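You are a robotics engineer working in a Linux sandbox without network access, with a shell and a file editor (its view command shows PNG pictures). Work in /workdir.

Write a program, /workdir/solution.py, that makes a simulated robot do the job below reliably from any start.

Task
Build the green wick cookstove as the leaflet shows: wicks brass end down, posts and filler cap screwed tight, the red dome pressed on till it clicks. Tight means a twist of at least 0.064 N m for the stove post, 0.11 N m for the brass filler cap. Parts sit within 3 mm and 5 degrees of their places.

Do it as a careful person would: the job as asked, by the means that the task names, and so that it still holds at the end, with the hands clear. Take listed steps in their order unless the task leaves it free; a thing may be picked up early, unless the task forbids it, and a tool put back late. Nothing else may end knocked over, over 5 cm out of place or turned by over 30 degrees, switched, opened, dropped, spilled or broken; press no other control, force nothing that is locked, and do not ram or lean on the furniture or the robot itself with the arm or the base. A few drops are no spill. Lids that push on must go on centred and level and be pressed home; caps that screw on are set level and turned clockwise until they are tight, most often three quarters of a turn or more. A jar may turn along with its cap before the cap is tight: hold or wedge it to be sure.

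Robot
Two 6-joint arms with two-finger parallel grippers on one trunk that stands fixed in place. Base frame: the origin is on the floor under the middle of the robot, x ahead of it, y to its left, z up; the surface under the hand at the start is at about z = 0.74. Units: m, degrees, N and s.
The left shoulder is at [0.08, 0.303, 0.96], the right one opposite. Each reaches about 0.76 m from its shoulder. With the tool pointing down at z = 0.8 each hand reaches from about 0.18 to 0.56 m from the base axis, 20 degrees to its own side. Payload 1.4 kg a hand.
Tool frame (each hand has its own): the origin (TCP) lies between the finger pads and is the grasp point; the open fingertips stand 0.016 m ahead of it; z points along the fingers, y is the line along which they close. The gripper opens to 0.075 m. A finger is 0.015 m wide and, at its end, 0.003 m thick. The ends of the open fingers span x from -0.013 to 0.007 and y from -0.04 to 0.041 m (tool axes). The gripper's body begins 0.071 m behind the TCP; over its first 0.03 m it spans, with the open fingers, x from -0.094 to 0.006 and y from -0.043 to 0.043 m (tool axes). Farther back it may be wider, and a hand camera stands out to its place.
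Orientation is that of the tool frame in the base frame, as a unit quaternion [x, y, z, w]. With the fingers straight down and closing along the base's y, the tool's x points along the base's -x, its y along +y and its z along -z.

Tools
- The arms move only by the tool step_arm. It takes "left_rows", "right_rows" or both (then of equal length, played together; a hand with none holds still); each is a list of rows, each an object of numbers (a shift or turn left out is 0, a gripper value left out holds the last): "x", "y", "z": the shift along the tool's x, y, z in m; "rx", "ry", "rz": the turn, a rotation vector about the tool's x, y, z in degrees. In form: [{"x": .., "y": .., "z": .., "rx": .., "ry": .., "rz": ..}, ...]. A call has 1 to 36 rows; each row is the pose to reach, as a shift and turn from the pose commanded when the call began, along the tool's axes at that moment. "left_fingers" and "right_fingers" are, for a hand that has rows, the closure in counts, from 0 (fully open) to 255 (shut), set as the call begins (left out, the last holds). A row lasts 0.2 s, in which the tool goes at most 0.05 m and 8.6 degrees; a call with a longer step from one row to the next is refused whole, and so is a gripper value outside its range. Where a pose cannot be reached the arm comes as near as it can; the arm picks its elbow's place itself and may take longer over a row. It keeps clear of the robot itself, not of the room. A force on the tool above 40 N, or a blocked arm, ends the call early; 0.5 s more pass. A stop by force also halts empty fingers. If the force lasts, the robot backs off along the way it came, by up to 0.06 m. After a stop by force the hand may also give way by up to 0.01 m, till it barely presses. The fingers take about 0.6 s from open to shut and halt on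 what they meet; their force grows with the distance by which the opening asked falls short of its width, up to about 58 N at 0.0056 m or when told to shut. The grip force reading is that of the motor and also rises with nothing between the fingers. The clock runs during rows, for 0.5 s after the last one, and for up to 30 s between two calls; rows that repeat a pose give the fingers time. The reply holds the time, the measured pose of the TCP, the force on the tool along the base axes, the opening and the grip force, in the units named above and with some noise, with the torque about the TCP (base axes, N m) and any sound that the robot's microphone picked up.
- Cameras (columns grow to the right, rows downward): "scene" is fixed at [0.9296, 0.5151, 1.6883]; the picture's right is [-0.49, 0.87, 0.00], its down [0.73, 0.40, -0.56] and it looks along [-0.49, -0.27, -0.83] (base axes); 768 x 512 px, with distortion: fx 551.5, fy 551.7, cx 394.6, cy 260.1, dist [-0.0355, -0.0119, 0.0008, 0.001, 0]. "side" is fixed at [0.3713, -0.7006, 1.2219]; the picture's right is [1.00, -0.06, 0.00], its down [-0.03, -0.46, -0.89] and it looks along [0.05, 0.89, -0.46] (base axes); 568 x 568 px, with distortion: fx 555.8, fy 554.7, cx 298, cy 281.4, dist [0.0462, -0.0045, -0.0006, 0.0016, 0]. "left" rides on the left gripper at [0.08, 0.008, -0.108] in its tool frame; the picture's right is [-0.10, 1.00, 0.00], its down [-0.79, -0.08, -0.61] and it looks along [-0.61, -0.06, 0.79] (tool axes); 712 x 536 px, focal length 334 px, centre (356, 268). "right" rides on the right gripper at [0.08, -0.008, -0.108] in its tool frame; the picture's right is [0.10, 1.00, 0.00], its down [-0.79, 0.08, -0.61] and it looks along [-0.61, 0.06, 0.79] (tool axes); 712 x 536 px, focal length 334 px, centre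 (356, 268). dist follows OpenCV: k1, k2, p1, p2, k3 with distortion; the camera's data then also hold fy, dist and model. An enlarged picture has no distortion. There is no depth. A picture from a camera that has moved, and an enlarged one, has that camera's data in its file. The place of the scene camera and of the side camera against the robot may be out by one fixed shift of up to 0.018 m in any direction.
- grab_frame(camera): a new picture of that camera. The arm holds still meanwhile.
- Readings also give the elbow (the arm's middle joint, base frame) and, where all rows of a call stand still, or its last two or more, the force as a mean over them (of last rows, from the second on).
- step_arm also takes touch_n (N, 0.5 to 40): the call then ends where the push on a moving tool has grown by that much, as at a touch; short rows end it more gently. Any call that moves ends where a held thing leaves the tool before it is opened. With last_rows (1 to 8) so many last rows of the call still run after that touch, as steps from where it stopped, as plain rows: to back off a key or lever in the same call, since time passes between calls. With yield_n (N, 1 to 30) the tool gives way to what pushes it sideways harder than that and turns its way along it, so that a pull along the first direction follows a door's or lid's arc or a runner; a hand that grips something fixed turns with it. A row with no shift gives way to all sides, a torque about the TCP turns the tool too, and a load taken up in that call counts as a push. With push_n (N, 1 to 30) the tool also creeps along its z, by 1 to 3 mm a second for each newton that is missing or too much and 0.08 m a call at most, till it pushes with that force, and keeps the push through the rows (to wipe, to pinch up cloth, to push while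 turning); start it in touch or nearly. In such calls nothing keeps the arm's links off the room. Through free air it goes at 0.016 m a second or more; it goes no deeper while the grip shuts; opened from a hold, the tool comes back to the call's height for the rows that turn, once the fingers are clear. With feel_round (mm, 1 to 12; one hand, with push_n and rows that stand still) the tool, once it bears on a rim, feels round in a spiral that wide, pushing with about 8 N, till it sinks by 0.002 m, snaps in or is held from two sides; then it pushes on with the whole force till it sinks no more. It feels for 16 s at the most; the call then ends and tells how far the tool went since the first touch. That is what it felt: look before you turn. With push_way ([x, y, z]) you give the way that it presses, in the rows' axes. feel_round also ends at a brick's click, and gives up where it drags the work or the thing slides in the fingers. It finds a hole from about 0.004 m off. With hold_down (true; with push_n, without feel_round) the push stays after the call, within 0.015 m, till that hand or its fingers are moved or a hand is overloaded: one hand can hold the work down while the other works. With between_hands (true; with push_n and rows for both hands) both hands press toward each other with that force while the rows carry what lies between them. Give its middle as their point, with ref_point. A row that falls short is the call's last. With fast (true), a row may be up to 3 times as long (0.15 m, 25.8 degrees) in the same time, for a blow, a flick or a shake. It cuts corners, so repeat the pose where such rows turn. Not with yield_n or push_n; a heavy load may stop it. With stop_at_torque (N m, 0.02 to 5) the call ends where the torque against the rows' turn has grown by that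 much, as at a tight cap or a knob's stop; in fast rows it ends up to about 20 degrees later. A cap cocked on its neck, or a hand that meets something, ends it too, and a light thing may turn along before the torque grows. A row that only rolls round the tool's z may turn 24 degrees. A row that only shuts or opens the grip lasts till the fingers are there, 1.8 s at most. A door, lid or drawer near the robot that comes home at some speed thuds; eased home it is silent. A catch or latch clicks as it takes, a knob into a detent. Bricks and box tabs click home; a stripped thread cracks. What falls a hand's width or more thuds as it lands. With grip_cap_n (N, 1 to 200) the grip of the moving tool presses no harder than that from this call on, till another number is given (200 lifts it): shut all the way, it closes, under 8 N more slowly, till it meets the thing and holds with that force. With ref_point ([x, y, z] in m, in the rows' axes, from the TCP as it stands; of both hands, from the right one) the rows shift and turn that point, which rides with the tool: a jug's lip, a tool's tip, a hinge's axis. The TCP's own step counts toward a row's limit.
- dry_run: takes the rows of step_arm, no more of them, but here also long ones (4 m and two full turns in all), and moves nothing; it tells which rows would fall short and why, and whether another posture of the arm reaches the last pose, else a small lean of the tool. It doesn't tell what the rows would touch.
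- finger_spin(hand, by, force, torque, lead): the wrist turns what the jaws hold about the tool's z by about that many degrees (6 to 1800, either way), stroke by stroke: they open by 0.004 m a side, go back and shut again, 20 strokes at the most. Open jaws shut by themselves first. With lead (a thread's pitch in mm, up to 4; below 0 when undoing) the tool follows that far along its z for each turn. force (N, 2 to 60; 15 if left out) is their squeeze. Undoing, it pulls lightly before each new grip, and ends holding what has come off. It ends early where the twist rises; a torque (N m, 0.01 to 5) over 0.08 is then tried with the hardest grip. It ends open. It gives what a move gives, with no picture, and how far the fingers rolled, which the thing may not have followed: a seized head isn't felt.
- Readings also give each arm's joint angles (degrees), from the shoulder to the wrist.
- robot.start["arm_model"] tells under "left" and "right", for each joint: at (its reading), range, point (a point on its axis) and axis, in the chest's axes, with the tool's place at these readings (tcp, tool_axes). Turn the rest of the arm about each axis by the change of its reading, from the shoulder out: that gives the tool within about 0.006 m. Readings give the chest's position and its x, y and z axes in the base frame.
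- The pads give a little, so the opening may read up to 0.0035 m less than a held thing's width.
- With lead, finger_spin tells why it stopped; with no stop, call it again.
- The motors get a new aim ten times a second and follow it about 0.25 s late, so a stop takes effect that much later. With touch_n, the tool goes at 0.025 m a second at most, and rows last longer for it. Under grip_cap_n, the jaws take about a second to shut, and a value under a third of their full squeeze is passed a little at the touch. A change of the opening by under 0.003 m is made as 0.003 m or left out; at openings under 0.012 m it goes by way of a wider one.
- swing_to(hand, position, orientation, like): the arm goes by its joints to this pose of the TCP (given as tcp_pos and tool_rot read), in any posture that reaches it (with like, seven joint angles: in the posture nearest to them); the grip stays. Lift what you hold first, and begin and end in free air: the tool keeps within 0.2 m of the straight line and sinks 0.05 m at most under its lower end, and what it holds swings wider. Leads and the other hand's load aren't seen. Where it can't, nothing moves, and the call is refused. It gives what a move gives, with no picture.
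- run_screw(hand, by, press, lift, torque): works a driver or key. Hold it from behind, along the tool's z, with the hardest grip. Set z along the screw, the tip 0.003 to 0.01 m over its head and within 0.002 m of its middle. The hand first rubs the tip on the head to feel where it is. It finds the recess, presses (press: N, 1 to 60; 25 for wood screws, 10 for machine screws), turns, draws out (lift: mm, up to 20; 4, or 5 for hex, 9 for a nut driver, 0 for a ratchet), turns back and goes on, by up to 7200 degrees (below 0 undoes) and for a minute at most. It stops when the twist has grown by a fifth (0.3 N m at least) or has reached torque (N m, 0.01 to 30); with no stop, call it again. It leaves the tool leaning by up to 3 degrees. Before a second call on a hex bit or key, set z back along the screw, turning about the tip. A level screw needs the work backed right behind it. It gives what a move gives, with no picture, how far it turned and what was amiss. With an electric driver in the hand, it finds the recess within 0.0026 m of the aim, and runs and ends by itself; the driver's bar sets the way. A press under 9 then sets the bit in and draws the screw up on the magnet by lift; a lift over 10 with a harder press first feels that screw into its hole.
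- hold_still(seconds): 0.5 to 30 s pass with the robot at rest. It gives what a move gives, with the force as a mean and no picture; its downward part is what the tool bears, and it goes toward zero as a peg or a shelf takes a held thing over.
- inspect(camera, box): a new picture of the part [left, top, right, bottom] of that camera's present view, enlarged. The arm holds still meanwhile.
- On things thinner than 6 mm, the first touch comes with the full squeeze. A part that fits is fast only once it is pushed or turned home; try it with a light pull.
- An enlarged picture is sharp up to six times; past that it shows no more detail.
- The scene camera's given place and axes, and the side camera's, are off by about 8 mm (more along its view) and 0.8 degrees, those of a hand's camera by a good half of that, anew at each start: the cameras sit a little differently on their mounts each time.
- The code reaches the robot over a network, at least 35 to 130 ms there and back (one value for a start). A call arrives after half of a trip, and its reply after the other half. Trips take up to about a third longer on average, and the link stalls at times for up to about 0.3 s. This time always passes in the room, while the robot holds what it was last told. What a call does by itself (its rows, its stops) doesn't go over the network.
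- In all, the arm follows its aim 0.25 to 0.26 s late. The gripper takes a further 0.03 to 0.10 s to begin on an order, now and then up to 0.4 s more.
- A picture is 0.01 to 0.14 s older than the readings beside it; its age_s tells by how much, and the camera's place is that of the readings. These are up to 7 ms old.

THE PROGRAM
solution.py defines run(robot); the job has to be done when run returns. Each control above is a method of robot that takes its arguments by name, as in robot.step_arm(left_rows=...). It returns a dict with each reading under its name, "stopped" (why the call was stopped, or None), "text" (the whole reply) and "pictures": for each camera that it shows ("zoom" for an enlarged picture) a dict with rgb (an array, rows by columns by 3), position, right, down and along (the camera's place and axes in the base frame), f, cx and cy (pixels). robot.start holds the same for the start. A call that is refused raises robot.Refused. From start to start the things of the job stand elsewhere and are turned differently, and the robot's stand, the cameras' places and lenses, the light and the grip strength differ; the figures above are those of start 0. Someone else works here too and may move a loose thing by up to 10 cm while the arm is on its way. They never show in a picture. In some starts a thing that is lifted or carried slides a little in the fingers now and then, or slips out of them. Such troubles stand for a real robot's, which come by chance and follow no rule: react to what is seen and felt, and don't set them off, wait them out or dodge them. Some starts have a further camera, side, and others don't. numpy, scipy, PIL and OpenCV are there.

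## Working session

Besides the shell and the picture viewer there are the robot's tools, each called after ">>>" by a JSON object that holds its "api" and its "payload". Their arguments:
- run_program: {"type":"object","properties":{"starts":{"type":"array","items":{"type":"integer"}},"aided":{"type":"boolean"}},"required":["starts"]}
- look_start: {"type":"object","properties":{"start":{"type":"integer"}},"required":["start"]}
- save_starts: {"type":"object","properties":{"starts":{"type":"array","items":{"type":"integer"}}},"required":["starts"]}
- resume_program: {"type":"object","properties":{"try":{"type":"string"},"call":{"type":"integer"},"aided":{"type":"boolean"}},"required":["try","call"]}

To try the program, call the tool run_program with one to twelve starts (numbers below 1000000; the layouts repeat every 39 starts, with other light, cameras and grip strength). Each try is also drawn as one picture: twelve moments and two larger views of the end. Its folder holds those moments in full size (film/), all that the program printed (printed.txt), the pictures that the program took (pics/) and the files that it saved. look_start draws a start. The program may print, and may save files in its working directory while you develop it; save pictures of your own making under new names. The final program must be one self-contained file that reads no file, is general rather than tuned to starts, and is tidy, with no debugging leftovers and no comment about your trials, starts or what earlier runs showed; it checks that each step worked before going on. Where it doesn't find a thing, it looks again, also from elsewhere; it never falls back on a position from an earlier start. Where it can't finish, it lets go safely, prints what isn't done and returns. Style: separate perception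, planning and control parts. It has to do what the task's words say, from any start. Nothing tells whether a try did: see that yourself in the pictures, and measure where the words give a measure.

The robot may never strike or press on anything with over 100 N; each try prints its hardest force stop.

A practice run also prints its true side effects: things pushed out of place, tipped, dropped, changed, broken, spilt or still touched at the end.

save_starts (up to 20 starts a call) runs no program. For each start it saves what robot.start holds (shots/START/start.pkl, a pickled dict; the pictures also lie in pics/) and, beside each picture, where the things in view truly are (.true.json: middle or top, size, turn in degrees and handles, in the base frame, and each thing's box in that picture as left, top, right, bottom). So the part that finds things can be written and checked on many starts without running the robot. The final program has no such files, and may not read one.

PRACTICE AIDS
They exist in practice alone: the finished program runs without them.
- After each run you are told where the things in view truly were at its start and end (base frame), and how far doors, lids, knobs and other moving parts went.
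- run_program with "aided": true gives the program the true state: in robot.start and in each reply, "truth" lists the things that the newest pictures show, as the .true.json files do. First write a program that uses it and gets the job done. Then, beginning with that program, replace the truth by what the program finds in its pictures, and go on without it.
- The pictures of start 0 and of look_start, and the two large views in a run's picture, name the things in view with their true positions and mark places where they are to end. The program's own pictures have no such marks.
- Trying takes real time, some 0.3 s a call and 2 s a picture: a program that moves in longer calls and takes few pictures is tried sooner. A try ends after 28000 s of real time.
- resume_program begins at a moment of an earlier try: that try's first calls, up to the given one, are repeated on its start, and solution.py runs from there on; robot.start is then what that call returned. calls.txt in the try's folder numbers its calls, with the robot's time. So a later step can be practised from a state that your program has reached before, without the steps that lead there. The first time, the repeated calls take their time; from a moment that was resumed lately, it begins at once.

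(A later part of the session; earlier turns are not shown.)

```bash
cd /workdir && cat src/shapes.py; cat t22.py t25.py dv.py show.py lg.py
```

```text
from kin import *
from scipy.spatial import ConvexHull
from copy import copy

MM = 1e-3

# How the colour (r, g, b) steps when going from outside a thing's outline into it.
ANY, DARK, GREEN, WHITE, BRASS, RED = ((0, 0, 0), (-1, -1, -1), (-1, 1, 0), (0, 0, 1), (1, 0.3, -1.3), (1, -1, 0))


class Edges:
    """Points on edges, with the edge's direction, the way out of the thing, a weight and a colour step."""
    FIELDS = ('point', 'along', 'out', 'weight', 'step')

    def __init__(self, point, along, out, weight, step):
        n = len(point)
        self.point = np.reshape(point, (n, 3))
        self.along, self.out, self.step = (np.broadcast_to(np.asarray(v, float), (n, 3)) for v in (along, out, step))
        self.weight = np.broadcast_to(np.asarray(weight, float), (n,))

    def __getitem__(self, keep):
        return Edges(*(getattr(self, f)[keep] for f in self.FIELDS))

    def __len__(self):
        return len(self.point)

    def moved(self, t):
        r = t[:3, :3].T
        return Edges(apply(t, self.point), self.along @ r, self.out @ r, self.weight, self.step)

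    @classmethod
    def join(cls, many):
        many = list(many) or [Edges(np.zeros((0, 3)), UP, UP, 0, ANY)]
        return cls(*(np.concatenate([getattr(e, f) for e in many]) for f in cls.FIELDS))


def line_edges(a, b, out, weight, step, gap):
    n = int(np.linalg.norm(b - a) / gap)
    share = ((np.arange(n) + 0.5) / max(n, 1))[:, None]
    return Edges(a + share * (b - a), unit(b - a), out, weight, step)


class Lathe:
    """A solid turned about an upright axis. The profile holds (radius, height, weight of that edge) in mm and
    runs with the solid on its left. A weight below 0 counts only where the edge is part of the outline."""

    def __init__(self, profile, step=ANY, at=(0, 0), sides=1.0, solid=True):
        profile = np.array(profile, float)
        self.rz, self.weight = profile[:, :2] * MM, profile[:, 2]
        self.at, self.step, self.sides, self.solid = np.array([at[0], at[1], 0.0]) * MM, np.array(step, float), sides, solid
        run = np.diff(self.rz, axis=0)
        self.normal = np.c_[run[:, 1], -run[:, 0]] / np.linalg.norm(run, axis=1)[:, None]
        self.level = np.sum(self.normal * self.rz[:-1], axis=1)

    def shifted(self, shift):
        other = copy(self)
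        other.at = self.at + np.asarray(shift) * MM
        return other

    def edges(self, eye, gap):
        e = eye - self.at
        found = []
        for i, ((r, z), weight) in enumerate(zip(self.rz, self.weight)):
            if weight == 0 or r == 0:
                continue
            n = int(np.clip(2 * np.pi * r / gap, 10, 160))
            a = (np.arange(n) + 0.5) * 2 * np.pi / n
            radial = np.c_[np.cos(a), np.sin(a), np.zeros(n)]
            pair = [(i - 1) % len(self.normal), i % len(self.normal)]
            facing = [self.normal[k, 0] * (radial @ e) + self.normal[k, 1] * e[2] > self.level[k] for k in pair]
            outline = facing[0] != facing[1]
            out = self.normal[pair].sum(axis=0)
            ring = Edges(self.at + r * radial + z * UP, radial[:, [1, 0, 2]] * [-1, 1, 0], out[0] * radial + out[1] * UP,
                         abs(weight), outline[:, None] * self.step)
            found.append(ring[outline | (facing[0] & (weight > 0))])
        for k, (nr, nz) in enumerate(self.normal):
            cosine = (self.level[k] - nz * e[2]) / (nr * np.hypot(e[0], e[1]) + 1e-12)
            if self.sides and nr > 0.5 and abs(cosine) < 1:
                for a in np.arctan2(e[1], e[0]) + np.arccos(cosine) * np.array([-1, 1]):
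                    radial = np.array([np.cos(a), np.sin(a), 0.0])
                    ends = [self.at + r * radial + z * UP for r, z in self.rz[k:k + 2]]
                    found.append(line_edges(*ends, nr * radial + nz * UP, self.sides, self.step, gap))
        return found

    def hides(self, eye, points):
        hidden = np.zeros(len(points), bool)
        if not self.solid:
            return hidden
        p = points - self.at
        d = eye - points
        d = d / np.linalg.norm(d, axis=1)[:, None]
        aa, bb, cc = d[:, 0] ** 2 + d[:, 1] ** 2, p[:, 0] * d[:, 0] + p[:, 1] * d[:, 1], p[:, 0] ** 2 + p[:, 1] ** 2
        near = np.flatnonzero(cc - np.minimum(bb, 0) ** 2 / (aa + 1e-12) < (self.rz[:, 0].max() + 1e-6) ** 2)
        if len(near) == 0:
            return hidden
        aa, bb, cc, pz, dz = (v[near, None] for v in (aa, bb, cc, p[:, 2], d[:, 2]))
        nr, nz = self.normal.T
        k0, k1 = self.level - nz * pz, nz * dz
        a, b, c = nr ** 2 * aa - k1 ** 2, nr ** 2 * bb + k0 * k1, nr ** 2 * cc - k0 ** 2
        spread = np.where(nr == 0, 0.0, b * b - a * c)
        run = np.diff(self.rz, axis=0)
        for sign in (-1, 1):
            t = (-b + sign * np.sqrt(np.abs(spread))) / (a + 1e-18)
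            dr, dh = np.sqrt(np.abs(aa * t * t + 2 * bb * t + cc)) - self.rz[:-1, 0], pz + t * dz - self.rz[:-1, 1]
            share = (dr * run[:, 0] + dh * run[:, 1]) / np.sum(run ** 2, axis=1)
            hit = (spread >= 0) & (t > 0.7 * MM) & (share >= 0) & (share <= 1) & (np.abs(dr * nr + dh * nz) < 1e-5)
            hidden[near] |= hit.any(axis=1)
        return hidden


class Spot(Lathe):
    """A flat round patch, such as the mouth of a hole, whose colour steps all round."""

    def __init__(self, radius, height, step, at=(0, 0), weight=1.0):
        super().__init__([(radius, height - 0.1, 0), (radius, height, weight), (0, height, 0)], step, at, 0, False)

    def edges(self, eye, gap):
        return [Edges(e.point, e.along, (e.point - self.at) * [1, 1, 0], e.weight, self.step) for e in super().edges(eye, gap)]


class Hull:
    """A convex solid given by its corners in mm."""

    def __init__(self, corners, step=ANY, weight=1.0, crease=0.0):
        self.corners = np.array(corners, float) * MM
        self.step, self.weight, self.crease = np.array(step, float), weight, crease
        hull = ConvexHull(self.corners)
        self.planes = hull.equations
        self.lines = [(np.intersect1d(hull.simplices[i], hull.simplices[k]), i, k)
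                      for i, around in enumerate(hull.neighbors) for k in around
                      if i < k and self.planes[i, :3] @ self.planes[k, :3] < 0.9999]

    def edges(self, eye, gap):
        facing = self.planes[:, :3] @ eye + self.planes[:, 3] > 0
        found = []
        for ends, i, k in self.lines:
            outline = facing[i] != facing[k]
            weight = self.weight if outline else self.crease * facing[i]
            if weight:
                found.append(line_edges(*self.corners[ends], self.planes[i, :3] + self.planes[k, :3], weight, self.step * outline, gap))
        return found

    def hides(self, eye, points):
        d = eye - points
        rate = d / np.linalg.norm(d, axis=1)[:, None] @ self.planes[:, :3].T
        t = -(points @ self.planes[:, :3].T + self.planes[:, 3]) / np.where(rate == 0, 1e-12, rate)
        enter, leave = np.where(rate < 0, t, 0).max(axis=1), np.where(rate >= 0, t, np.inf).min(axis=1)
        return (leave > enter + 0.7 * MM) & (enter < np.linalg.norm(d, axis=1))


class Wire:
    """A chain of straight outline edges (corners in mm) that hides nothing."""

    def __init__(self, corners, out, step):
        self.corners, self.out, self.step = np.array(corners, float) * MM, np.array(out, float), step

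    def edges(self, eye, gap):
        return [line_edges(a, b, self.out, 1.0, self.step, gap / 2) for a, b in zip(self.corners, self.corners[1:])]

    def hides(self, eye, points):
        return np.zeros(len(points), bool)


def box(x, y, z, turn=0.0, **style):
    return Hull([rot_z(turn) @ [a, b, c] for a in x for b in y for c in z], **style)


def polar(radius, degrees):
    return radius * np.array([np.cos(np.radians(degrees)), np.sin(np.radians(degrees))])


def hidden_by(bodies, eye, points):
    """Which points lie behind any of the bodies, each given as (solids, pose)."""
    hidden = np.zeros(len(points), bool)
    for solids, t in bodies:
        back = inv(t)
        e, p = apply(back, eye), apply(back, points)
        for solid in solids:
            hidden |= solid.hides(e, p)
    return hidden
# per joint lag data
import sys,pickle,numpy as np,importlib.util,os
os.chdir('/tmp')
spec=importlib.util.spec_from_file_location('solution','/workdir/solution.py'); S=importlib.util.module_from_spec(spec); sys.modules['solution']=S; spec.loader.exec_module(S)
from solution import *
import pickle as P
def load(path):
    class Un(P.Unpickler):
        def find_class(self,m,n):
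            return getattr(S,n) if hasattr(S,n) and not m.startswith(('numpy','scipy','builtins')) else super().find_class(m,n)
        def persistent_load(self,k):
            models={m.name:m for m in vars(S).values() if isinstance(m,Model)}
            return None if k=='robot' else models[k[6:]] if k[:6]=='model:' else GRIPS[models[k[5:]]] if k[:5]=='grip:' else getattr(S,k[6:])
    return Un(open(path,'rb')).load()[1]
if __name__=='__main__':
  D=[]
  for run,ck in (('015_start0','014_start0/ck_214'),('016_start0','015_start0/ck_297'),('017_start0','016_start0/ck_545'),('018_start0','017_start0/ck_579')):
    F=load('/workdir/runs/'+ck+'.pkl'); A={a.side:a for a in F.cell.arms}
    cmd={s:a.command for s,a in A.items()}; q={s:a.tool.q for s,a in A.items()}
    log=P.load(open('/workdir/runs/'+run+'/log.pkl','rb'))
    for name,kw,r,p in log:
        if name!='step_arm': continue
        s='left' if 'left_rows' in kw else 'right'; K=A[s].kin
        cs=[nudge(cmd[s],np.r_[[w['x'],w['y'],w['z']],np.radians([w['rx'],w['ry'],w['rz']])]) for w in kw[s+'_rows']]
        read=pose(r[s+'_tcp_pos'],K.forward(K.from_readings(r[s+'_joint angles']))[:3,:3]); qa=K.inverse(read)[0]
        qc=[K.inverse(c)[0] for c in [cmd[s]]+cs]
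        D.append(dict(run=run,side=s,q0=q[s],q1=qa,qc=np.array(qc),F=np.array(r[s+'_wrist_force']),T=np.array(r[s+'_ft_torque']),w=r[s+'_grip_width'],raw=K.from_readings(r[s+'_joint angles']),t=r['clock']))
        cmd[s]=cs[-1] if not r['stopped'] and 'out of reach' not in r['text'] else read; q[s]=qa
  P.dump(D,open('/workdir/v/lag.pkl','wb')); print(len(D))
  for d in D[-22:]:
    print(d['side'][0],len(d['qc'])-1,'dc',d['qc'][-1]-d['qc'][0],'dq',d['q1']-d['q0'],'lag',d['qc'][-1]-d['q1'])
from t15 import *
from room import *
P=pickle.load(open('v/props.pkl','rb')); L={}
for i in range(39):
    o=truth(i); l={m.name:o[k] for k,m in dict(tank=TANK,inner=INNER,outer=OUTER,shield=SHIELD,spreader=SPREADER,ring=RING,wicks=WICK_BLOCK).items() if k in o}
    ps=o['posts']
    if ps:
        c=[(abs(np.linalg.norm((t-ps[0])[:2,3])-0)+0,t) for _,t in P[i]['postb']]
        d=ps[0][:3,0] if len(ps)<2 else unit(ps[1][:3,3]-ps[0][:3,3])
        mid=ps[1][:3,3] if len(ps)>1 else ps[0][:3,3]+0.046*ps[0][:3,0]
        if len(ps)==3: mid=np.mean([p[:3,3] for p in ps],0)
        l[POST_BLOCK.name]=pose(mid,ps[0][:3,:3])
    for k,m in (('dome',DOME),('cap',CAP)):
        room=Room(bulks_at(M,l[M.name]) for M in (TANK,INNER,OUTER,SHIELD,SPREADER,RING,WICK_BLOCK,POST_BLOCK) if M.name in l)
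        c=[t for s,t in P[i][k] if s>0.2 and room.clearance(carry_balls(t,skin(m)),False)>0.01]
        if c: l[m.name]=c[0]
    L[i]=l
pickle.dump(L,open('v/layouts.pkl','wb'))
import parts
M={m.name:m for m in vars(parts).values() if isinstance(m,Model)}
def plot(l,tag,S=210):
    im=np.full((int(.75*S),int(1.35*S),3),255,np.uint8); px=lambda p:(int((.8-p[1])*S),int((.85-p[0])*S))
    for y in(.3,-.3):
        cv2.circle(im,px((.06,y)),int(.5*S),(220,220,220)); cv2.circle(im,px((.06,y)),int(.65*S),(255,220,220))
    for n,t in l.items():
        m=M[n]; col={'tank':(0,130,0),'red dome':(255,0,0),'filler cap':(200,150,0),'heat shield':(0,200,0)}.get(n,(0,0,0))
        cv2.polylines(im,[cv2.convexHull(np.array([px(p) for p in apply(t,skin(m)[:,:3])]))],True,col)
        if m is TANK:
            for at,c in ((PEG,(255,0,0)),(NECK,(200,150,0))): cv2.circle(im,px(apply(t,np.r_[at,0]*MM)),2,c,-1)
    cv2.putText(im,tag,(3,12),0,.4,(0,0,255)); im[-1]=0; im[:,-1]=0
    return im
if __name__=='__main__':
    ims=[plot(L[i],str(i)) for i in range(39)]+[plot({},'')]
    Image.fromarray(np.vstack([np.hstack(ims[i:i+5]) for i in range(0,40,5)])).save('v/m.png')
import sys; sys.path.insert(0,'/workdir/src')
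import json,glob,pickle,cv2,numpy as np
from PIL import Image
from kin import *
np.set_printoptions(precision=4,suppress=True,linewidth=200)
def loadpic(f):
    d=json.load(open(f.replace('.png','.json'))); d['rgb']=np.array(Image.open(f).convert('RGB')); return d
def campose(d):
    A=np.array([d['right'],d['down'],d['along']]).T; u,_,v=np.linalg.svd(A); return pose(d['position'],u@v)
def proj(d,T,P):
    c=apply(inv(T),P); return c[...,:2]/c[...,2:]*d['f']+[d['cx'],d['cy']]
def holes(rgb):
    g=rgb.astype(np.float32); v=g.max(2)
    brass=((g[...,0]-g[...,2])>0.5*g[...,0])&(g[...,0]>70)
    n,lab,st,ce=cv2.connectedComponentsWithStats((v<50).astype(np.uint8))
    out=[]
    for i in range(1,n):
        if 15<st[i,4]<3000:
            m=(lab==i).astype(np.uint8); ring=cv2.dilate(m,np.ones((5,5)))>cv2.dilate(m,np.ones((3,3)))
            if brass[ring].mean()>0.4: out.append((*ce[i],st[i,4]))
    return np.array(out)
def views(run):
    """(tag, side, q, picture) of each full hand picture of a survey"""
    log=pickle.load(open(run+'/log.pkl','rb')); out=[]
    files={}
    for f in glob.glob(run+'/pics/*.json'):
        d=json.load(open(f)); files[(tuple(d['position']),tuple(d['along']),d['f'],d['cx'],d['age_s'])]=f.replace('.json','.png')
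    tag=None
    for name,kw,r,p in log:
        if name=='note':
            if kw=='view': tag=r
            continue
        if 'left_tcp_pos' in r: last=r
        for c,d in p.items():
            f=files.get((tuple(d['position']),tuple(d['along']),d['f'],d['cx'],d['age_s']))
            out.append(dict(tag=tag,cam=kw.get('camera'),kind=c,r=last,file=f,d=d))
    return out
from vision import *
def draw(pic,items,scale=1,rgb=None):
    im=cv2.resize(pic.rgb if rgb is None else rgb,None,fx=scale,fy=scale,interpolation=cv2.INTER_CUBIC)
    cols=[(255,0,255),(0,255,255),(255,255,0),(255,0,0)]
    for k,e in enumerate(items):
        for u in pic.pixels(e.point)*scale:
            im[min(int(u[1]),im.shape[0]-1),min(int(u[0]),im.shape[1]-1)]=cols[k%4]
            if scale>1: cv2.circle(im,(int(u[0]),int(u[1])),1,cols[k%4],-1)
    return im
from mont import mont
def observed(run,name=None):
    """observe notes of a run, each with its picture file"""
    log=pickle.load(open(run+'/log.pkl','rb')); files={}; out=[]
    for f in glob.glob(run+'/pics/*.json'):
        d=json.load(open(f)); files[(tuple(d['position']),tuple(d['along']),d['f'],d['cx'],d['age_s'])]=f.replace('.json','.png')
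    for n,k,r,p in log:
        if p:
            d=list(p.values())[0]; f=files.get((tuple(d['position']),tuple(d['along']),d['f'],d['cx'],d['age_s']))
        if n=='note' and k=='observe' and name in(None,r['name']): out.append(dict(r,file=f))
    return out
# show.py RUN n1 n2 ... : draws the fits (magenta) of the pictures at these calls
from dv import *
from parts import *
import parts
M={m.name:m for m in vars(parts).values() if isinstance(m,Model)}
run=sys.argv[1]; O=observed(run); ims=[]
for n in sys.argv[2:]:
    L=[o for o in O if o['n']==int(n)]
    p=Picture(loadpic(L[0]['file']))
    ims.append(draw(p,[visible_edges(p,M[o['name']].solids,o['fit'],[(M[u['name']].solids,u['fit']) for u in L if u is not o],gap=5) for o in L],2 if len(sys.argv)==3 else 1))
    print(n,L[0]['file'],[(o['name'],round(o['score'],2)) for o in L])
w=min(2,len(ims)); ims+=[0*ims[0]]*(-len(ims)%w)
Image.fromarray(np.vstack([np.hstack(ims[i:i+w]) for i in range(0,len(ims),w)])).save('v/m.png')
import sys,pickle,numpy as np
np.set_printoptions(precision=3,suppress=True,linewidth=200)
log=pickle.load(open(sys.argv[1]+'/log.pkl','rb')); a,b=(int(sys.argv[2]),int(sys.argv[3])) if len(sys.argv)>3 else (0,1e9)
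n=0
for name,kw,r,p in log:
    if name=='note': continue
    n+=1
    if a<=n<=b:
        s='left' if 'left_rows' in kw or kw.get('hand')=='left' else 'right'
        if p: print(n,name,kw); continue
        print(n,name,s,len(kw.get(s+'_rows',[])),{k:v for k,v in kw.items() if 'rows' not in k},r['clock'],r[s+'_tcp_pos'],r[s+'_grip_width'],r[s+'_grasp_force'],r[s+'_wrist_force'],r[s+'_ft_torque'],r['stopped'] or '',[l for l in r['text'].split('\n') if not l.startswith(('left_','right_','chest','clock','left joints','right joints'))] or '')
```

View /workdir/start0/pics/000_scene.png

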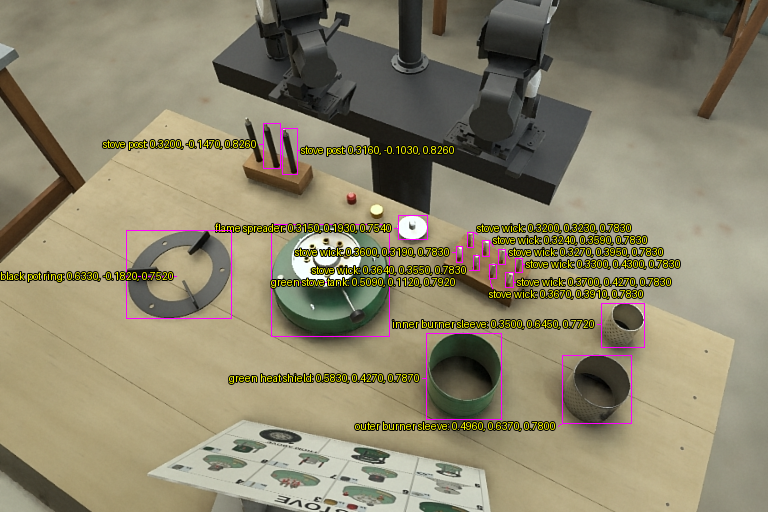

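```bash
cd /workdir && for i in 5 6 9; do echo "--- exp$i"; cat src/exp$i.py; done; grep -v obs runs/012_start0/dev.txt | tail -22 | cut -c1-230; ls -la --time-style=full-iso runs/016_start0/pics | sed -n '4p;$p'; ls -ld --time-style=full-iso runs/01[4-8]*
```

```text
--- exp5
def run(robot):
    robot = Recorder(robot)
    try:
        cell = Cell(robot)
        L, R = cell.arms
        cell.park(R)
        rec = []
        for tgt in (pose([.50, .15, .95], tool_axes(-20, 28)),):
            cell.travel(L, tgt)
            q0 = L.kin.inverse(tgt)[0]
            sc = np.array([.05, .06, .08, .15, .2, .25])
            seq = list(range(1, 7)) + list(range(5, -9, -1)) + [-6, -4, -2, 0, 2, 4, 6, 6.3, 6.6, 6.9, 7.2]
            for k in seq:
                q = q0 + k * sc
                L.play([L.kin.forward(q)]); a = L.tool.q.copy()
                if k % 2 == 0: L.picture([300, 200, 400, 275])
                rec.append((k, q, a, L.tool.q.copy(), L.force, L.torque))
                print(k, (q - L.tool.q), (L.tool.q - q0), (a - L.tool.q), L.force)
        robot.note('rec', rec)
    except Exception:
        _tb.print_exc(file=__import__('sys').stdout)
    finally:
        robot.save()
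--- exp6
def seat_at(at, z):
    return pose(np.r_[at, z] * MM)


def rel(F, arm, seat, tag):
    print(tag, 'miss', np.r_[(arm.load.pose[:3, 3] - (F.tank.pose @ seat)[:3, 3]), F.miss(arm.load, seat)[3:5]] * U[:5], 'F', arm.force, 'T', arm.torque,
          'lead', arm.kin.inverse(arm.command)[0] - arm.tool.q, 'w%.1f' % (arm.width * 1e3), arm.stopped or '', extra(arm) or '')


def run(robot):
    robot = Recorder(robot)
    try:
        F = restore('/workdir/runs/011_start0/ck_28.pkl'); cell = F.cell
        seat = seat_at(PEG, 56.3)
        arm = F.pick(cell.named[DOME], seat)
        turn = F.line_up(arm, seat)
        checkpoint('dome lined up', (F, arm, turn))
        rel(F, arm, seat, 'start')
        for h in (8, 5, 2, 0):
            arm.go(F.over(arm, seat, turn, h * MM), pace=0.003); rel(F, arm, seat, h)
        t = F.over(arm, seat, turn, 0)
        for f in (5, 10, 15, 20, 25, 30):
            arm.follow([arm.loaded(t, arm.load.pose[:3, 3], -f * UP)], pace=0.004, rest=2); rel(F, arm, seat, 'f%d' % f)
            if extra(arm): break
        F.look(cell.partner(arm), [F.tank, arm.load], t[:3, 3] + 0.04 * np.r_[np.eye(3), -np.eye(3)])
        F.let_go(arm, seat)
        checkpoint('dome', F)
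    except Exception:
        _tb.print_exc(file=__import__('sys').stdout)
    finally:
        robot.save()
--- exp9
def test(robot):
    F = restore('/workdir/runs/014_start0/ck_214.pkl'); cell = F.cell
    L = cell.arms[0]
    for a in cell.arms: a.watching = None
    wicks = sorted(cell.named[WICK], key=lambda w: np.linalg.norm(w.pose[:2, 3] - L.kin.base[:2]))
    seats = sorted([seat_at(at, 61) for at in TUBES], key=lambda s: -np.linalg.norm((F.tank.pose @ s)[:2, 3] - L.kin.base[:2]))
    for part, seat in list(zip(wicks, seats))[:2]:
        arm = F.pick(part, seat)
        turn = F.line_up(arm, seat)
        checkpoint('wick lined up', (F, arm, turn, seat))
        rel(F, arm, seat, 'start')
        for h in (39, 35, 30, 22, 14, 8, 2, -4, -10):
            arm.go(F.over(arm, seat, turn, h * MM), pace=0.003); rel(F, arm, seat, h)
            if F.miss(part, seat)[2] > (h + 5) * MM: break
        F.look(arm, [F.tank, part])
        F.let_go(arm, seat); dev(truth('wick', 'tank'))
        checkpoint('wick', F)
[28 1] plan red dome left 1.15 [(28, -50), (28, -49)]
[36 1] at grip w34.0 F [ 0.2 -0.7  0.8] T [ 0.07  0.03 -0.01] [ 0.34  0.03 -0.25 -0.14 -0.29 -0.01]  
[37 1] gripped w19.6 F [ 0.6 -1.  -0.1] T [ 0.01 -0.03 -0.02] [ 0.34  0.33 -0.45 -0.17 -0.25  0.18]  
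[39 1] held [-0.28  0.23  0.62 -0.03  0.36 -0.18]
[43 2] doubt [0.14 0.12 0.12 0.11 0.1  3.01]
[51 2] doubt [0.4  0.3  0.3  0.11 0.1  3.01]
CHECKPOINT dome lined up 59
[72 3] seated red dome [ 1.56  0.92 -2.1  -0.42 -0.5  -0.  ]
CHECKPOINT dome 72
-rw-r--r-- 1 agent agent    199 1970-01-01 00:00:00.000000000 +0000 343_zoom.json
-rw-r--r-- 1 agent agent 514034 1970-01-01 00:00:00.000000000 +0000 601_zoom.png
drwxr-xr-x 4 agent agent 4096 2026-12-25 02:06:17.093964158 +0000 runs/014_start0
drwxr-xr-x 4 agent agent 4096 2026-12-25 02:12:09.005977020 +0000 runs/015_start0
drwxr-xr-x 4 agent agent 4096 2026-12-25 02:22:39.198000053 +0000 runs/016_start0
drwxr-xr-x 4 agent agent 4096 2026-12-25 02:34:36.038026253 +0000 runs/017_start0
drwxr-xr-x 4 agent agent 4096 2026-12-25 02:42:47.942044232 +0000 runs/018_start0
```

```bash
cd /workdir && grep -v obs runs/014_start0/dev.txt | cut -c1-200 | tail -14; grep -v obs runs/022_start0/dev.txt | cut -c1-170 | grep -v '^\[(' | tail -34; cat src/exp1[0-2].py
```

```text
[('l', 16, 40), ('l', 20, 55), ('l', 24, 75), ('l', 28, 120), ('l', 32, 120), ('l', 36, 120), ('l', 40, 120), ('l', 44, 120), ('l', 48, 120), ('r', 16, 35), ('r', 20, 55), ('r', 24, 75), ('r', 28, 120
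[192 1] turned 119 total 119 w27.2 F [0.1 0.3 0.4] T [-0.11  0.03  0.01] [ 0.01  1.06 -2.65 -0.02 -0.19  0.09]  
[196 1] turned 119 total 239 w27.2 F [-1.9  0.5  2. ] T [-0.01 -0.08  0.01] [-0.45  1.64 -1.49  0.48  0.1  -0.1 ]  
[201 1] turned 120 total 359 w27.2 F [-1.2  0.9 -0.3] T [-0.09 -0.02  0.02] [ 0.01  1.03 -1.58  0.16 -0.21  0.15]  
[205 1] turned 88 total 447 w27.2 F [-0.8  0.6  0.6] T [ 0.07 -0.04 -0.1 ] [ 0.1   1.36 -0.93  0.2   0.01 -0.19] stopped in row 19 (left hand): the torque grew by the amount asked; the commanded pose 
[211 1] turned 7 total 454 w26.8 F [-0.8  2.  -0.6] T [ 0.02 -0.06 -0.16] [-0.46  1.01 -1.67 -0.16 -0.11 -0.  ] stopped in row 3 (left hand): the torque grew by the amount asked; the commanded pose is
[ 0.01 -0.16 -0.28 -0.13  0.09  0.  ]
CHECKPOINT cap 214
h1.0 miss [ 1.02  0.43  1.35 -0.06 -0.27] F [1.8 1.5 5. ] T [-0.01  0.18 -0.01] lead [ 0.4   0.19 -0.58  0.89 -0.15 -0.47] w12.8  
h-2.0 miss [ 0.83  0.4   0.34 -0.16 -0.24] F [0.4 0.9 3.8] T [-0.01  0.08  0.02] lead [ 0.37  0.25 -0.21  0.59 -0.02 -0.3 ] w12.8  
h-4.0 miss [ 2.18 -0.15 -0.32 -0.55 -0.53] F [ 0.2  1.3 11.2] T [-0.07  0.17 -0.03] lead [ 0.34  1.06 -1.19  1.29  0.38 -0.14] w12.8  
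seen miss [ 2.    0.55  1.23 -0.57 -0.6 ] F [ 0.2  1.3 11.2] T [-0.07  0.17 -0.03] lead [ 0.38  1.24 -1.51  1.46  0.39 -0.24] w12.8  
[664 1] turned 104 total 104 w13.6 F [-4.4 -2.1  6.3] T [ 0.   -0.03 -0.01] [-0.1  -1.76 -0.05  0.22  0.74  0.16]  
[671 1] turned 105 total 209 w13.6 F [-3.5 -2.   5.3] T [-0.01  0.03  0.01] [-0.26 -1.99 -0.36  0.33  0.61  0.43]  
[678 1] turned 105 total 314 w13.2 F [-2.7 -1.5  3.6] T [-0.08  0.05  0.05] [-0.33 -1.97 -1.82  0.08  0.65  0.15]  
[686 1] turned 105 total 418 w13.2 F [-4.1 -2.1  4.2] T [-0.05  0.03  0.02] [ 0.39 -2.32 -0.66  0.39  0.42  0.03]  
[693 1] turned 105 total 523 w13.6 F [-3.5 -2.5  5.3] T [0.02 0.03 0.01] [ 1.09 -2.52  0.85  0.03  0.33 -0.02]  
[701 1] turned 105 total 628 w13.6 F [-3.3 -1.9  3.9] T [0.02 0.   0.03] [ 0.85 -2.16 -0.58 -0.15  0.51  0.36]  
[708 1] turned 105 total 733 w13.2 F [-2.5 -3.4  3.4] T [0.01 0.   0.01] [ 1.1  -2.09 -1.63  0.    0.56  0.25]  
[715 1] turned 105 total 838 w13.6 F [-4.4 -2.5  1.1] T [-0.07  0.03  0.05] [ 0.5  -2.19 -1.99  0.22  0.41  0.13]  
[722 1] turned 105 total 943 w13.6 F [-3.4 -2.1  3.9] T [-0.04  0.05  0.02] [ 0.37 -2.41 -1.42  0.15  0.38  0.33]  
[729 1] turned 104 total 1047 w13.6 F [-0.3  0.5  7.6] T [-0.01  0.07  0.02] [ 0.74 -2.46 -0.64 -0.09  0.28  0.13]  
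[736 1] turned 105 total 1151 w13.6 F [-2.7 -2.9  0.1] T [0.07 0.01 0.1 ] [ 1.11 -1.4  -4.71 -0.1   0.83  0.17]  
[744 1] turned 72 total 1223 w13.2 F [1.6 1.3 2.8] T [ 0.01  0.04 -0.02] [ 1.48 -1.27 -3.31  0.39  0.31  0.14] stopped in row 16 (right hand): the torque grew by the amou
[750 2] turned 104 total 1327 w13.6 F [-2.3 -2.6  0.6] T [ 0.01 -0.03  0.1 ] [-0.17 -0.16 -2.09 -0.28  0.32  0.17]  
[755 2] turned 55 total 1382 w13.2 F [-0.5 -1.   0.1] T [ 0.02  0.01 -0.05] [ 0.42  0.74 -1.26 -0.05 -0.29  0.1 ] stopped in row 13 (right hand): the torque grew by the a
CHECKPOINT tight 756
[760 2] force 10 w13.6 F [0.3 1.5 0.5] T [-0.02  0.05  0.03] [-0.76  0.65  0.33  0.13  0.2   1.27]  
[761 2] force 10 w13.6 F [2.4 1.9 3. ] T [-0.03  0.    0.06] [-0.59  0.82  0.53  0.43  0.36  0.88]  
[762 2] force 10 w13.6 F [1.9 0.5 2.5] T [0.01 0.01 0.09] [-0.36  1.11 -0.02  0.14  0.16  1.08]  
[767 2] force 20 w13.6 F [2.5 0.4 3.2] T [-0.04  0.02  0.06] [-0.65  1.16 -0.58  0.31  0.2   1.44]  
[768 2] force 20 w13.2 F [-1.6 -2.2  0.6] T [ 0.02 -0.08  0.  ] [-0.18  0.32 -0.67  0.04  0.06  1.07]  
[769 2] force 20 w13.6 F [-0.1 -0.7  1. ] T [-0.03  0.03  0.1 ] [-0.45  0.82 -0.54  0.02 -0.05  1.3 ]  
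[774 2] force 30 w13.2 F [1.3 1.1 1.5] T [-0.03  0.02  0.13] [-0.87  0.17  0.33  0.24  0.23  1.65]  
[775 2] force 30 w12.8 F [1.1 0.9 2.8] T [-0.1   0.02  0.11] [-0.78  0.24  0.12  0.44  0.21  1.4 ]  
[776 2] force 30 w13.2 F [-0.9 -0.7 -0.8] T [-0.02 -0.04  0.1 ] [-0.67  0.42 -0.01 -0.02  0.17  1.35]  
[781 2] force 58 w12.8 F [2.  0.2 2.2] T [-0.06 -0.06  0.17] [-1.39 -0.24 -1.42 -0.26  0.41  2.06]  
[782 2] force 58 w12.8 F [1.9 1.7 1.5] T [-0.12 -0.02  0.34] [-0.81 -0.67 -1.62 -0.37  0.29  2.32]  
[783 2] force 58 w12.8 F [-2.3 -1.   0.8] T [ 0.02 -0.26  0.16] [-1.29 -0.76 -1.87 -0.34  0.32  2.28]  
def test(robot):
    F = restore('/workdir/runs/015_start0/ck_297.pkl'); cell = F.cell
    L = cell.arms[0]
    wicks = sorted([w for w in cell.named[WICK] if w.parent is not F.tank], key=lambda w: np.linalg.norm(w.pose[:2, 3] - L.kin.base[:2]))
    seats = sorted([seat_at(at, 55) for at in TUBES], key=lambda s: -np.linalg.norm((F.tank.pose @ s)[:2, 3] - L.kin.base[:2]))[2:]
    for part, seat in zip(wicks, seats):
        put(F, part, seat)
    put(F, cell.named[INNER], seat_at((0, 0), 95))
    put(F, cell.named[SPREADER], seat_at((0, 0), 152), [cell.named[INNER]])
    put(F, cell.named[OUTER], seat_at((0, 0), 95))
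def test(robot):
    F = restore('/workdir/runs/016_start0/ck_545.pkl'); cell = F.cell
    put(F, cell.named[SPREADER], seat_at((0, 0), 152), [cell.named[INNER]])
    put(F, cell.named[OUTER], seat_at((0, 0), 95))
    R = cell.arms[1]
    posts = sorted(cell.named[POST], key=lambda w: np.linalg.norm(w.pose[:2, 3] - R.kin.base[:2]))
    seats = sorted([seat_at(at, 56.3) for at in STUDS], key=lambda s: np.linalg.norm((F.tank.pose @ s)[:2, 3] - R.kin.base[:2]))
    arm, turn = put(F, posts[0], seats[0], keep=True)
    checkpoint('post on', (F, arm, turn, seats[0]))
    for eye in cell.arms: F.look(eye, [F.tank, posts[0]], np.r_[carry_balls(posts[0].pose, skin(POST))[:, :3], carry_balls(F.tank.pose, skin(TANK))[:, :3]])
    rel(F, arm, seats[0], 'seen')
def test(robot):
    F = restore('/workdir/runs/017_start0/ck_579.pkl'); cell = F.cell
    put(F, cell.named[OUTER], seat_at((0, 0), 95), [cell.named[SPREADER]])
    dev(truth('sleeve', 'tank', 'spreader'))
    R = cell.arms[1]
    posts = sorted(cell.named[POST], key=lambda w: np.linalg.norm(w.pose[:2, 3] - R.kin.base[:2]))
    seats = sorted([seat_at(at, 56.3) for at in STUDS], key=lambda s: np.linalg.norm((F.tank.pose @ s)[:2, 3] - R.kin.base[:2]))
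    arm, turn = put(F, posts[0], seats[0], keep=True)
    for eye in cell.arms: F.look(eye, [F.tank, posts[0]], np.r_[carry_balls(posts[0].pose, skin(POST))[:, :3], carry_balls(F.tank.pose, skin(TANK))[:, :3]])
    rel(F, arm, seats[0], 'seen')
    dev(truth('post'))
    checkpoint('post on', (F, arm, turn, seats[0]))
```

```bash
cd /workdir && cut -c1-220 runs/012_start0/printed.txt | tail -16; grep -v obs runs/013_start0/dev.txt | cut -c1-200 | head -24; cat runs/013_start0/printed.txt | cut -c1-200 | head -20; cat src/exp7.py
```

```text
start miss [ 0.04  0.78 10.26 -0.03 -0.08] F [ 2.9 -1.2  0.1] T [ 0.02 -0.01 -0.02] lead [-0.09  0.09 -0.66  0.37  0.2  -0.13] w19.6  
8 miss [-0.39  0.98  8.34  0.07  0.04] F [ 1.1 -0.9  0.1] T [0.01 0.02 0.01] lead [-0.07  0.19 -0.27 -0.01  0.01  0.14] w19.6  
5 miss [-0.09  0.72  4.69 -0.02 -0.15] F [ 1.2 -0.8 -0.1] T [-0.03  0.    0.  ] lead [-0.05  0.37 -0.82  0.57  0.01  0.13] w19.6  
2 miss [-0.3   0.67  3.2  -0.1  -0.12] F [ 0.9 -0.7  1.2] T [ 0.01  0.02 -0.02] lead [-0.08  0.49 -0.72  0.35  0.12  0.15] w19.6  
0 miss [-0.45  0.16 -0.21  0.02 -0.07] F [-0.4  0.2  3.7] T [0.04 0.03 0.02] lead [ 0.01  0.24 -0.52  0.32 -0.02  0.07] w19.6  
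f5 miss [-0.32  0.57 -1.73  0.15  0.2 ] F [-0.3  0.   7.5] T [ 0.03  0.01 -0.01] lead [-0.03  0.37  0.7   0.36  0.3   0.12] w19.6  
f10 miss [-1.21  0.43 -3.51  0.14  0.19] F [-2.  -0.3 14.1] T [0.02 0.02 0.  ] lead [0.02 1.23 0.38 1.52 0.61 0.18] w19.6  
f15 miss [-1.75  1.01 -6.18  0.12  0.13] F [-3.2  1.9 20.8] T [0.08 0.08 0.01] lead [ 0.01  2.19 -0.39  3.12  0.79 -0.13] w19.6  ['heard: snap']
[72 1] plan filler cap right 0.82 [(20, 60), (20, 20)]
[80 1] at grip w40.0 F [0.  0.  0.4] T [-0.01  0.04  0.02] [ 0.23  0.19 -0.11  0.02 -0.36 -0.02]  
[81 1] gripped w27.2 F [-0.8 -0.7  0.8] T [0.01 0.02 0.  ] [ 0.27  0.12 -0.9  -0.02 -0.23 -0.07]  
[83 1] held [-0.18 -0.05  0.15  0.79 -0.08  0.07]
[87 1] doubt [0.15 0.14 0.15 0.13 0.14 3.01]
[95 2] doubt [0.12 0.1  0.12 0.11 0.11 3.01]
CHECKPOINT cap lined up 99
start miss [-0.09 -0.04 14.44  0.04 -0.11] F [0.  1.6 0. ] T [ 0.01 -0.04  0.01] lead [-0.1   0.06 -0.46  0.44 -0.19  0.28] w27.2  
10 miss [-1.03  0.07 10.24  0.04 -0.11] F [2.  2.9 1.7] T [-0.04  0.01  0.01] lead [-0.12  0.32 -0.57  0.31  0.08 -0.1 ] w27.2  
7 miss [-0.67  0.23  8.25 -0.06 -0.11] F [ 0.2  1.3 -0.3] T [ 0.06 -0.03  0.02] lead [-0.11  0.07  0.15 -0.26  0.08 -0.12] w27.2  
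4 miss [-1.07  0.4   4.25  0.16  0.01] F [1.3 2.3 0.2] T [-0.02  0.    0.  ] lead [-0.11  0.41 -0.75  0.5  -0.02 -0.02] w27.2  
1 miss [-0.99  0.44  2.46  0.05 -0.08] F [-2.5 -2.5  2.1] T [ 0.02 -0.03 -0.01] lead [-0.14  0.27 -0.2  -0.02  0.09  0.01] w27.2  
-2 miss [-1.05  0.18  1.97 -0.15 -0.07] F [-0.1 -1.   5.5] T [ 0.02  0.03 -0.02] lead [-0.13  0.16  0.62 -0.93  0.08 -0.  ] w27.2  
stroke 39.99999999999997 51.22334885952475 11.223348859524748
turn 15 miss [-1.35  0.11  1.72  0.01  0.24] F [0.5 0.3 7.5] T [-0.08  0.02  0.09] lead [-0.01  0.82 -0.73  0.83 -0.31 -0.69] w27.2  
turn 30 miss [-1.91  0.62  1.65 -0.35  0.15] F [-2.7 -4.1  3.3] T [ 0.19 -0.02  0.04] lead [-0.08  0.33  0.21  0.08 -0.27 -0.67] w27.2  
[('green stove tank', [0.509, 0.112, 0.792], -78.0, 0)]
turn 45 miss [-1.21  0.83  2.06 -0.06  0.19] F [-3.2 -3.3  3.9] T [ 0.14 -0.04  0.04] lead [-0.08  0.33  0.25  0.16 -0.2  -0.27] w27.2  
turn 60 miss [-1.71  1.04  2.23 -0.29  0.28] F [2.8 1.5 6.9] T [0.04 0.14 0.02] lead [-0.08  0.16  0.64 -0.2  -0.35 -0.43] w27.2  
turn 75 miss [-1.65  0.83  1.83 -0.33  0.34] F [-1.8 -2.3  4. ] T [ 0.11 -0.01  0.07] lead [-0.02  0.4   0.06  0.25 -0.45 -0.59] w27.2  
[('green stove tank', [0.509, 0.112, 0.792], -78.0, 0)]
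turn 90 miss [0.8  1.14 3.72 0.38 0.18] F [-0.7 -0.9  6.9] T [-0.12 -0.01  0.06] lead [ 0.07  0.56  0.01  0.66 -0.31 -0.54] w26.8  
turn 105 miss [-0.34  1.28  3.69 -0.05  0.28] F [-1.4 -3.5  5.6] T [ 0.13 -0.06  0.04] lead [-0.    0.21  0.72 -0.04 -0.35 -0.63] w26.8  
turn 120 miss [-0.34  0.67  3.77 -0.12  0.13] F [-1.8 -3.7  3.7] T [ 0.09 -0.03  0.04] lead [-0.01  0.22  0.71 -0.17 -0.13 -0.42] w26.8  
def test(robot):
    F = restore('/workdir/runs/012_start0/ck_72.pkl'); cell = F.cell
    seat = seat_at(NECK, 56.3); part = cell.named[CAP]
    arm = F.pick(part, seat)
    turn = F.line_up(arm, seat)
    checkpoint('cap lined up', (F, arm, turn))
    rel(F, arm, seat, 'start')
    for h in (10, 7, 4, 1, -2):
        arm.go(F.over(arm, seat, turn, h * MM), pace=0.003); rel(F, arm, seat, h)
    partner = cell.partner(arm)
    near = (F.tank.pose @ seat)[:3, 3] + 0.025 * np.r_[np.eye(3), -np.eye(3)]
    F.look(arm, [F.tank, part], near)
    h = F.miss(part, seat)[2]
    a, b = F.reach(arm, [part]).stroke(raised(F.tank.pose @ seat, h), inv(part.local), GRIPS[CAP].opening)
    dev('stroke', turn, a, b)
    total = 0
    for k in range(7):
        for t in np.arange(turn - 10, b - 1, -15):
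            arm.follow([arm.loaded(F.over(arm, seat, t, h), part.pose[:3, 3], -3 * UP)])
            total += 15
            rel(F, arm, seat, 'turn %d' % total)
            if abs(arm.torque[2]) > 0.3: break
        tight = abs(arm.torque[2]) > 0.3
        arm.follow([arm.as_read(arm.pose)]); h = F.miss(part, seat)[2]
        F.look(arm, [F.tank, part], near); dev(truth('cap', 'tank'))
        if tight: break
        arm.grip(GRIPS[CAP].opening)
        arm.go(*[F.over(arm, seat, x, h) for x in np.linspace(t, a, 12)])
        arm.settle(F.over(arm, seat, a, h), within=0.8 * MM)
        arm.grip(0, 25, 5); turn = a
    F.let_go(arm, seat); dev(truth('cap', 'tank'))
    checkpoint('cap', F)
```

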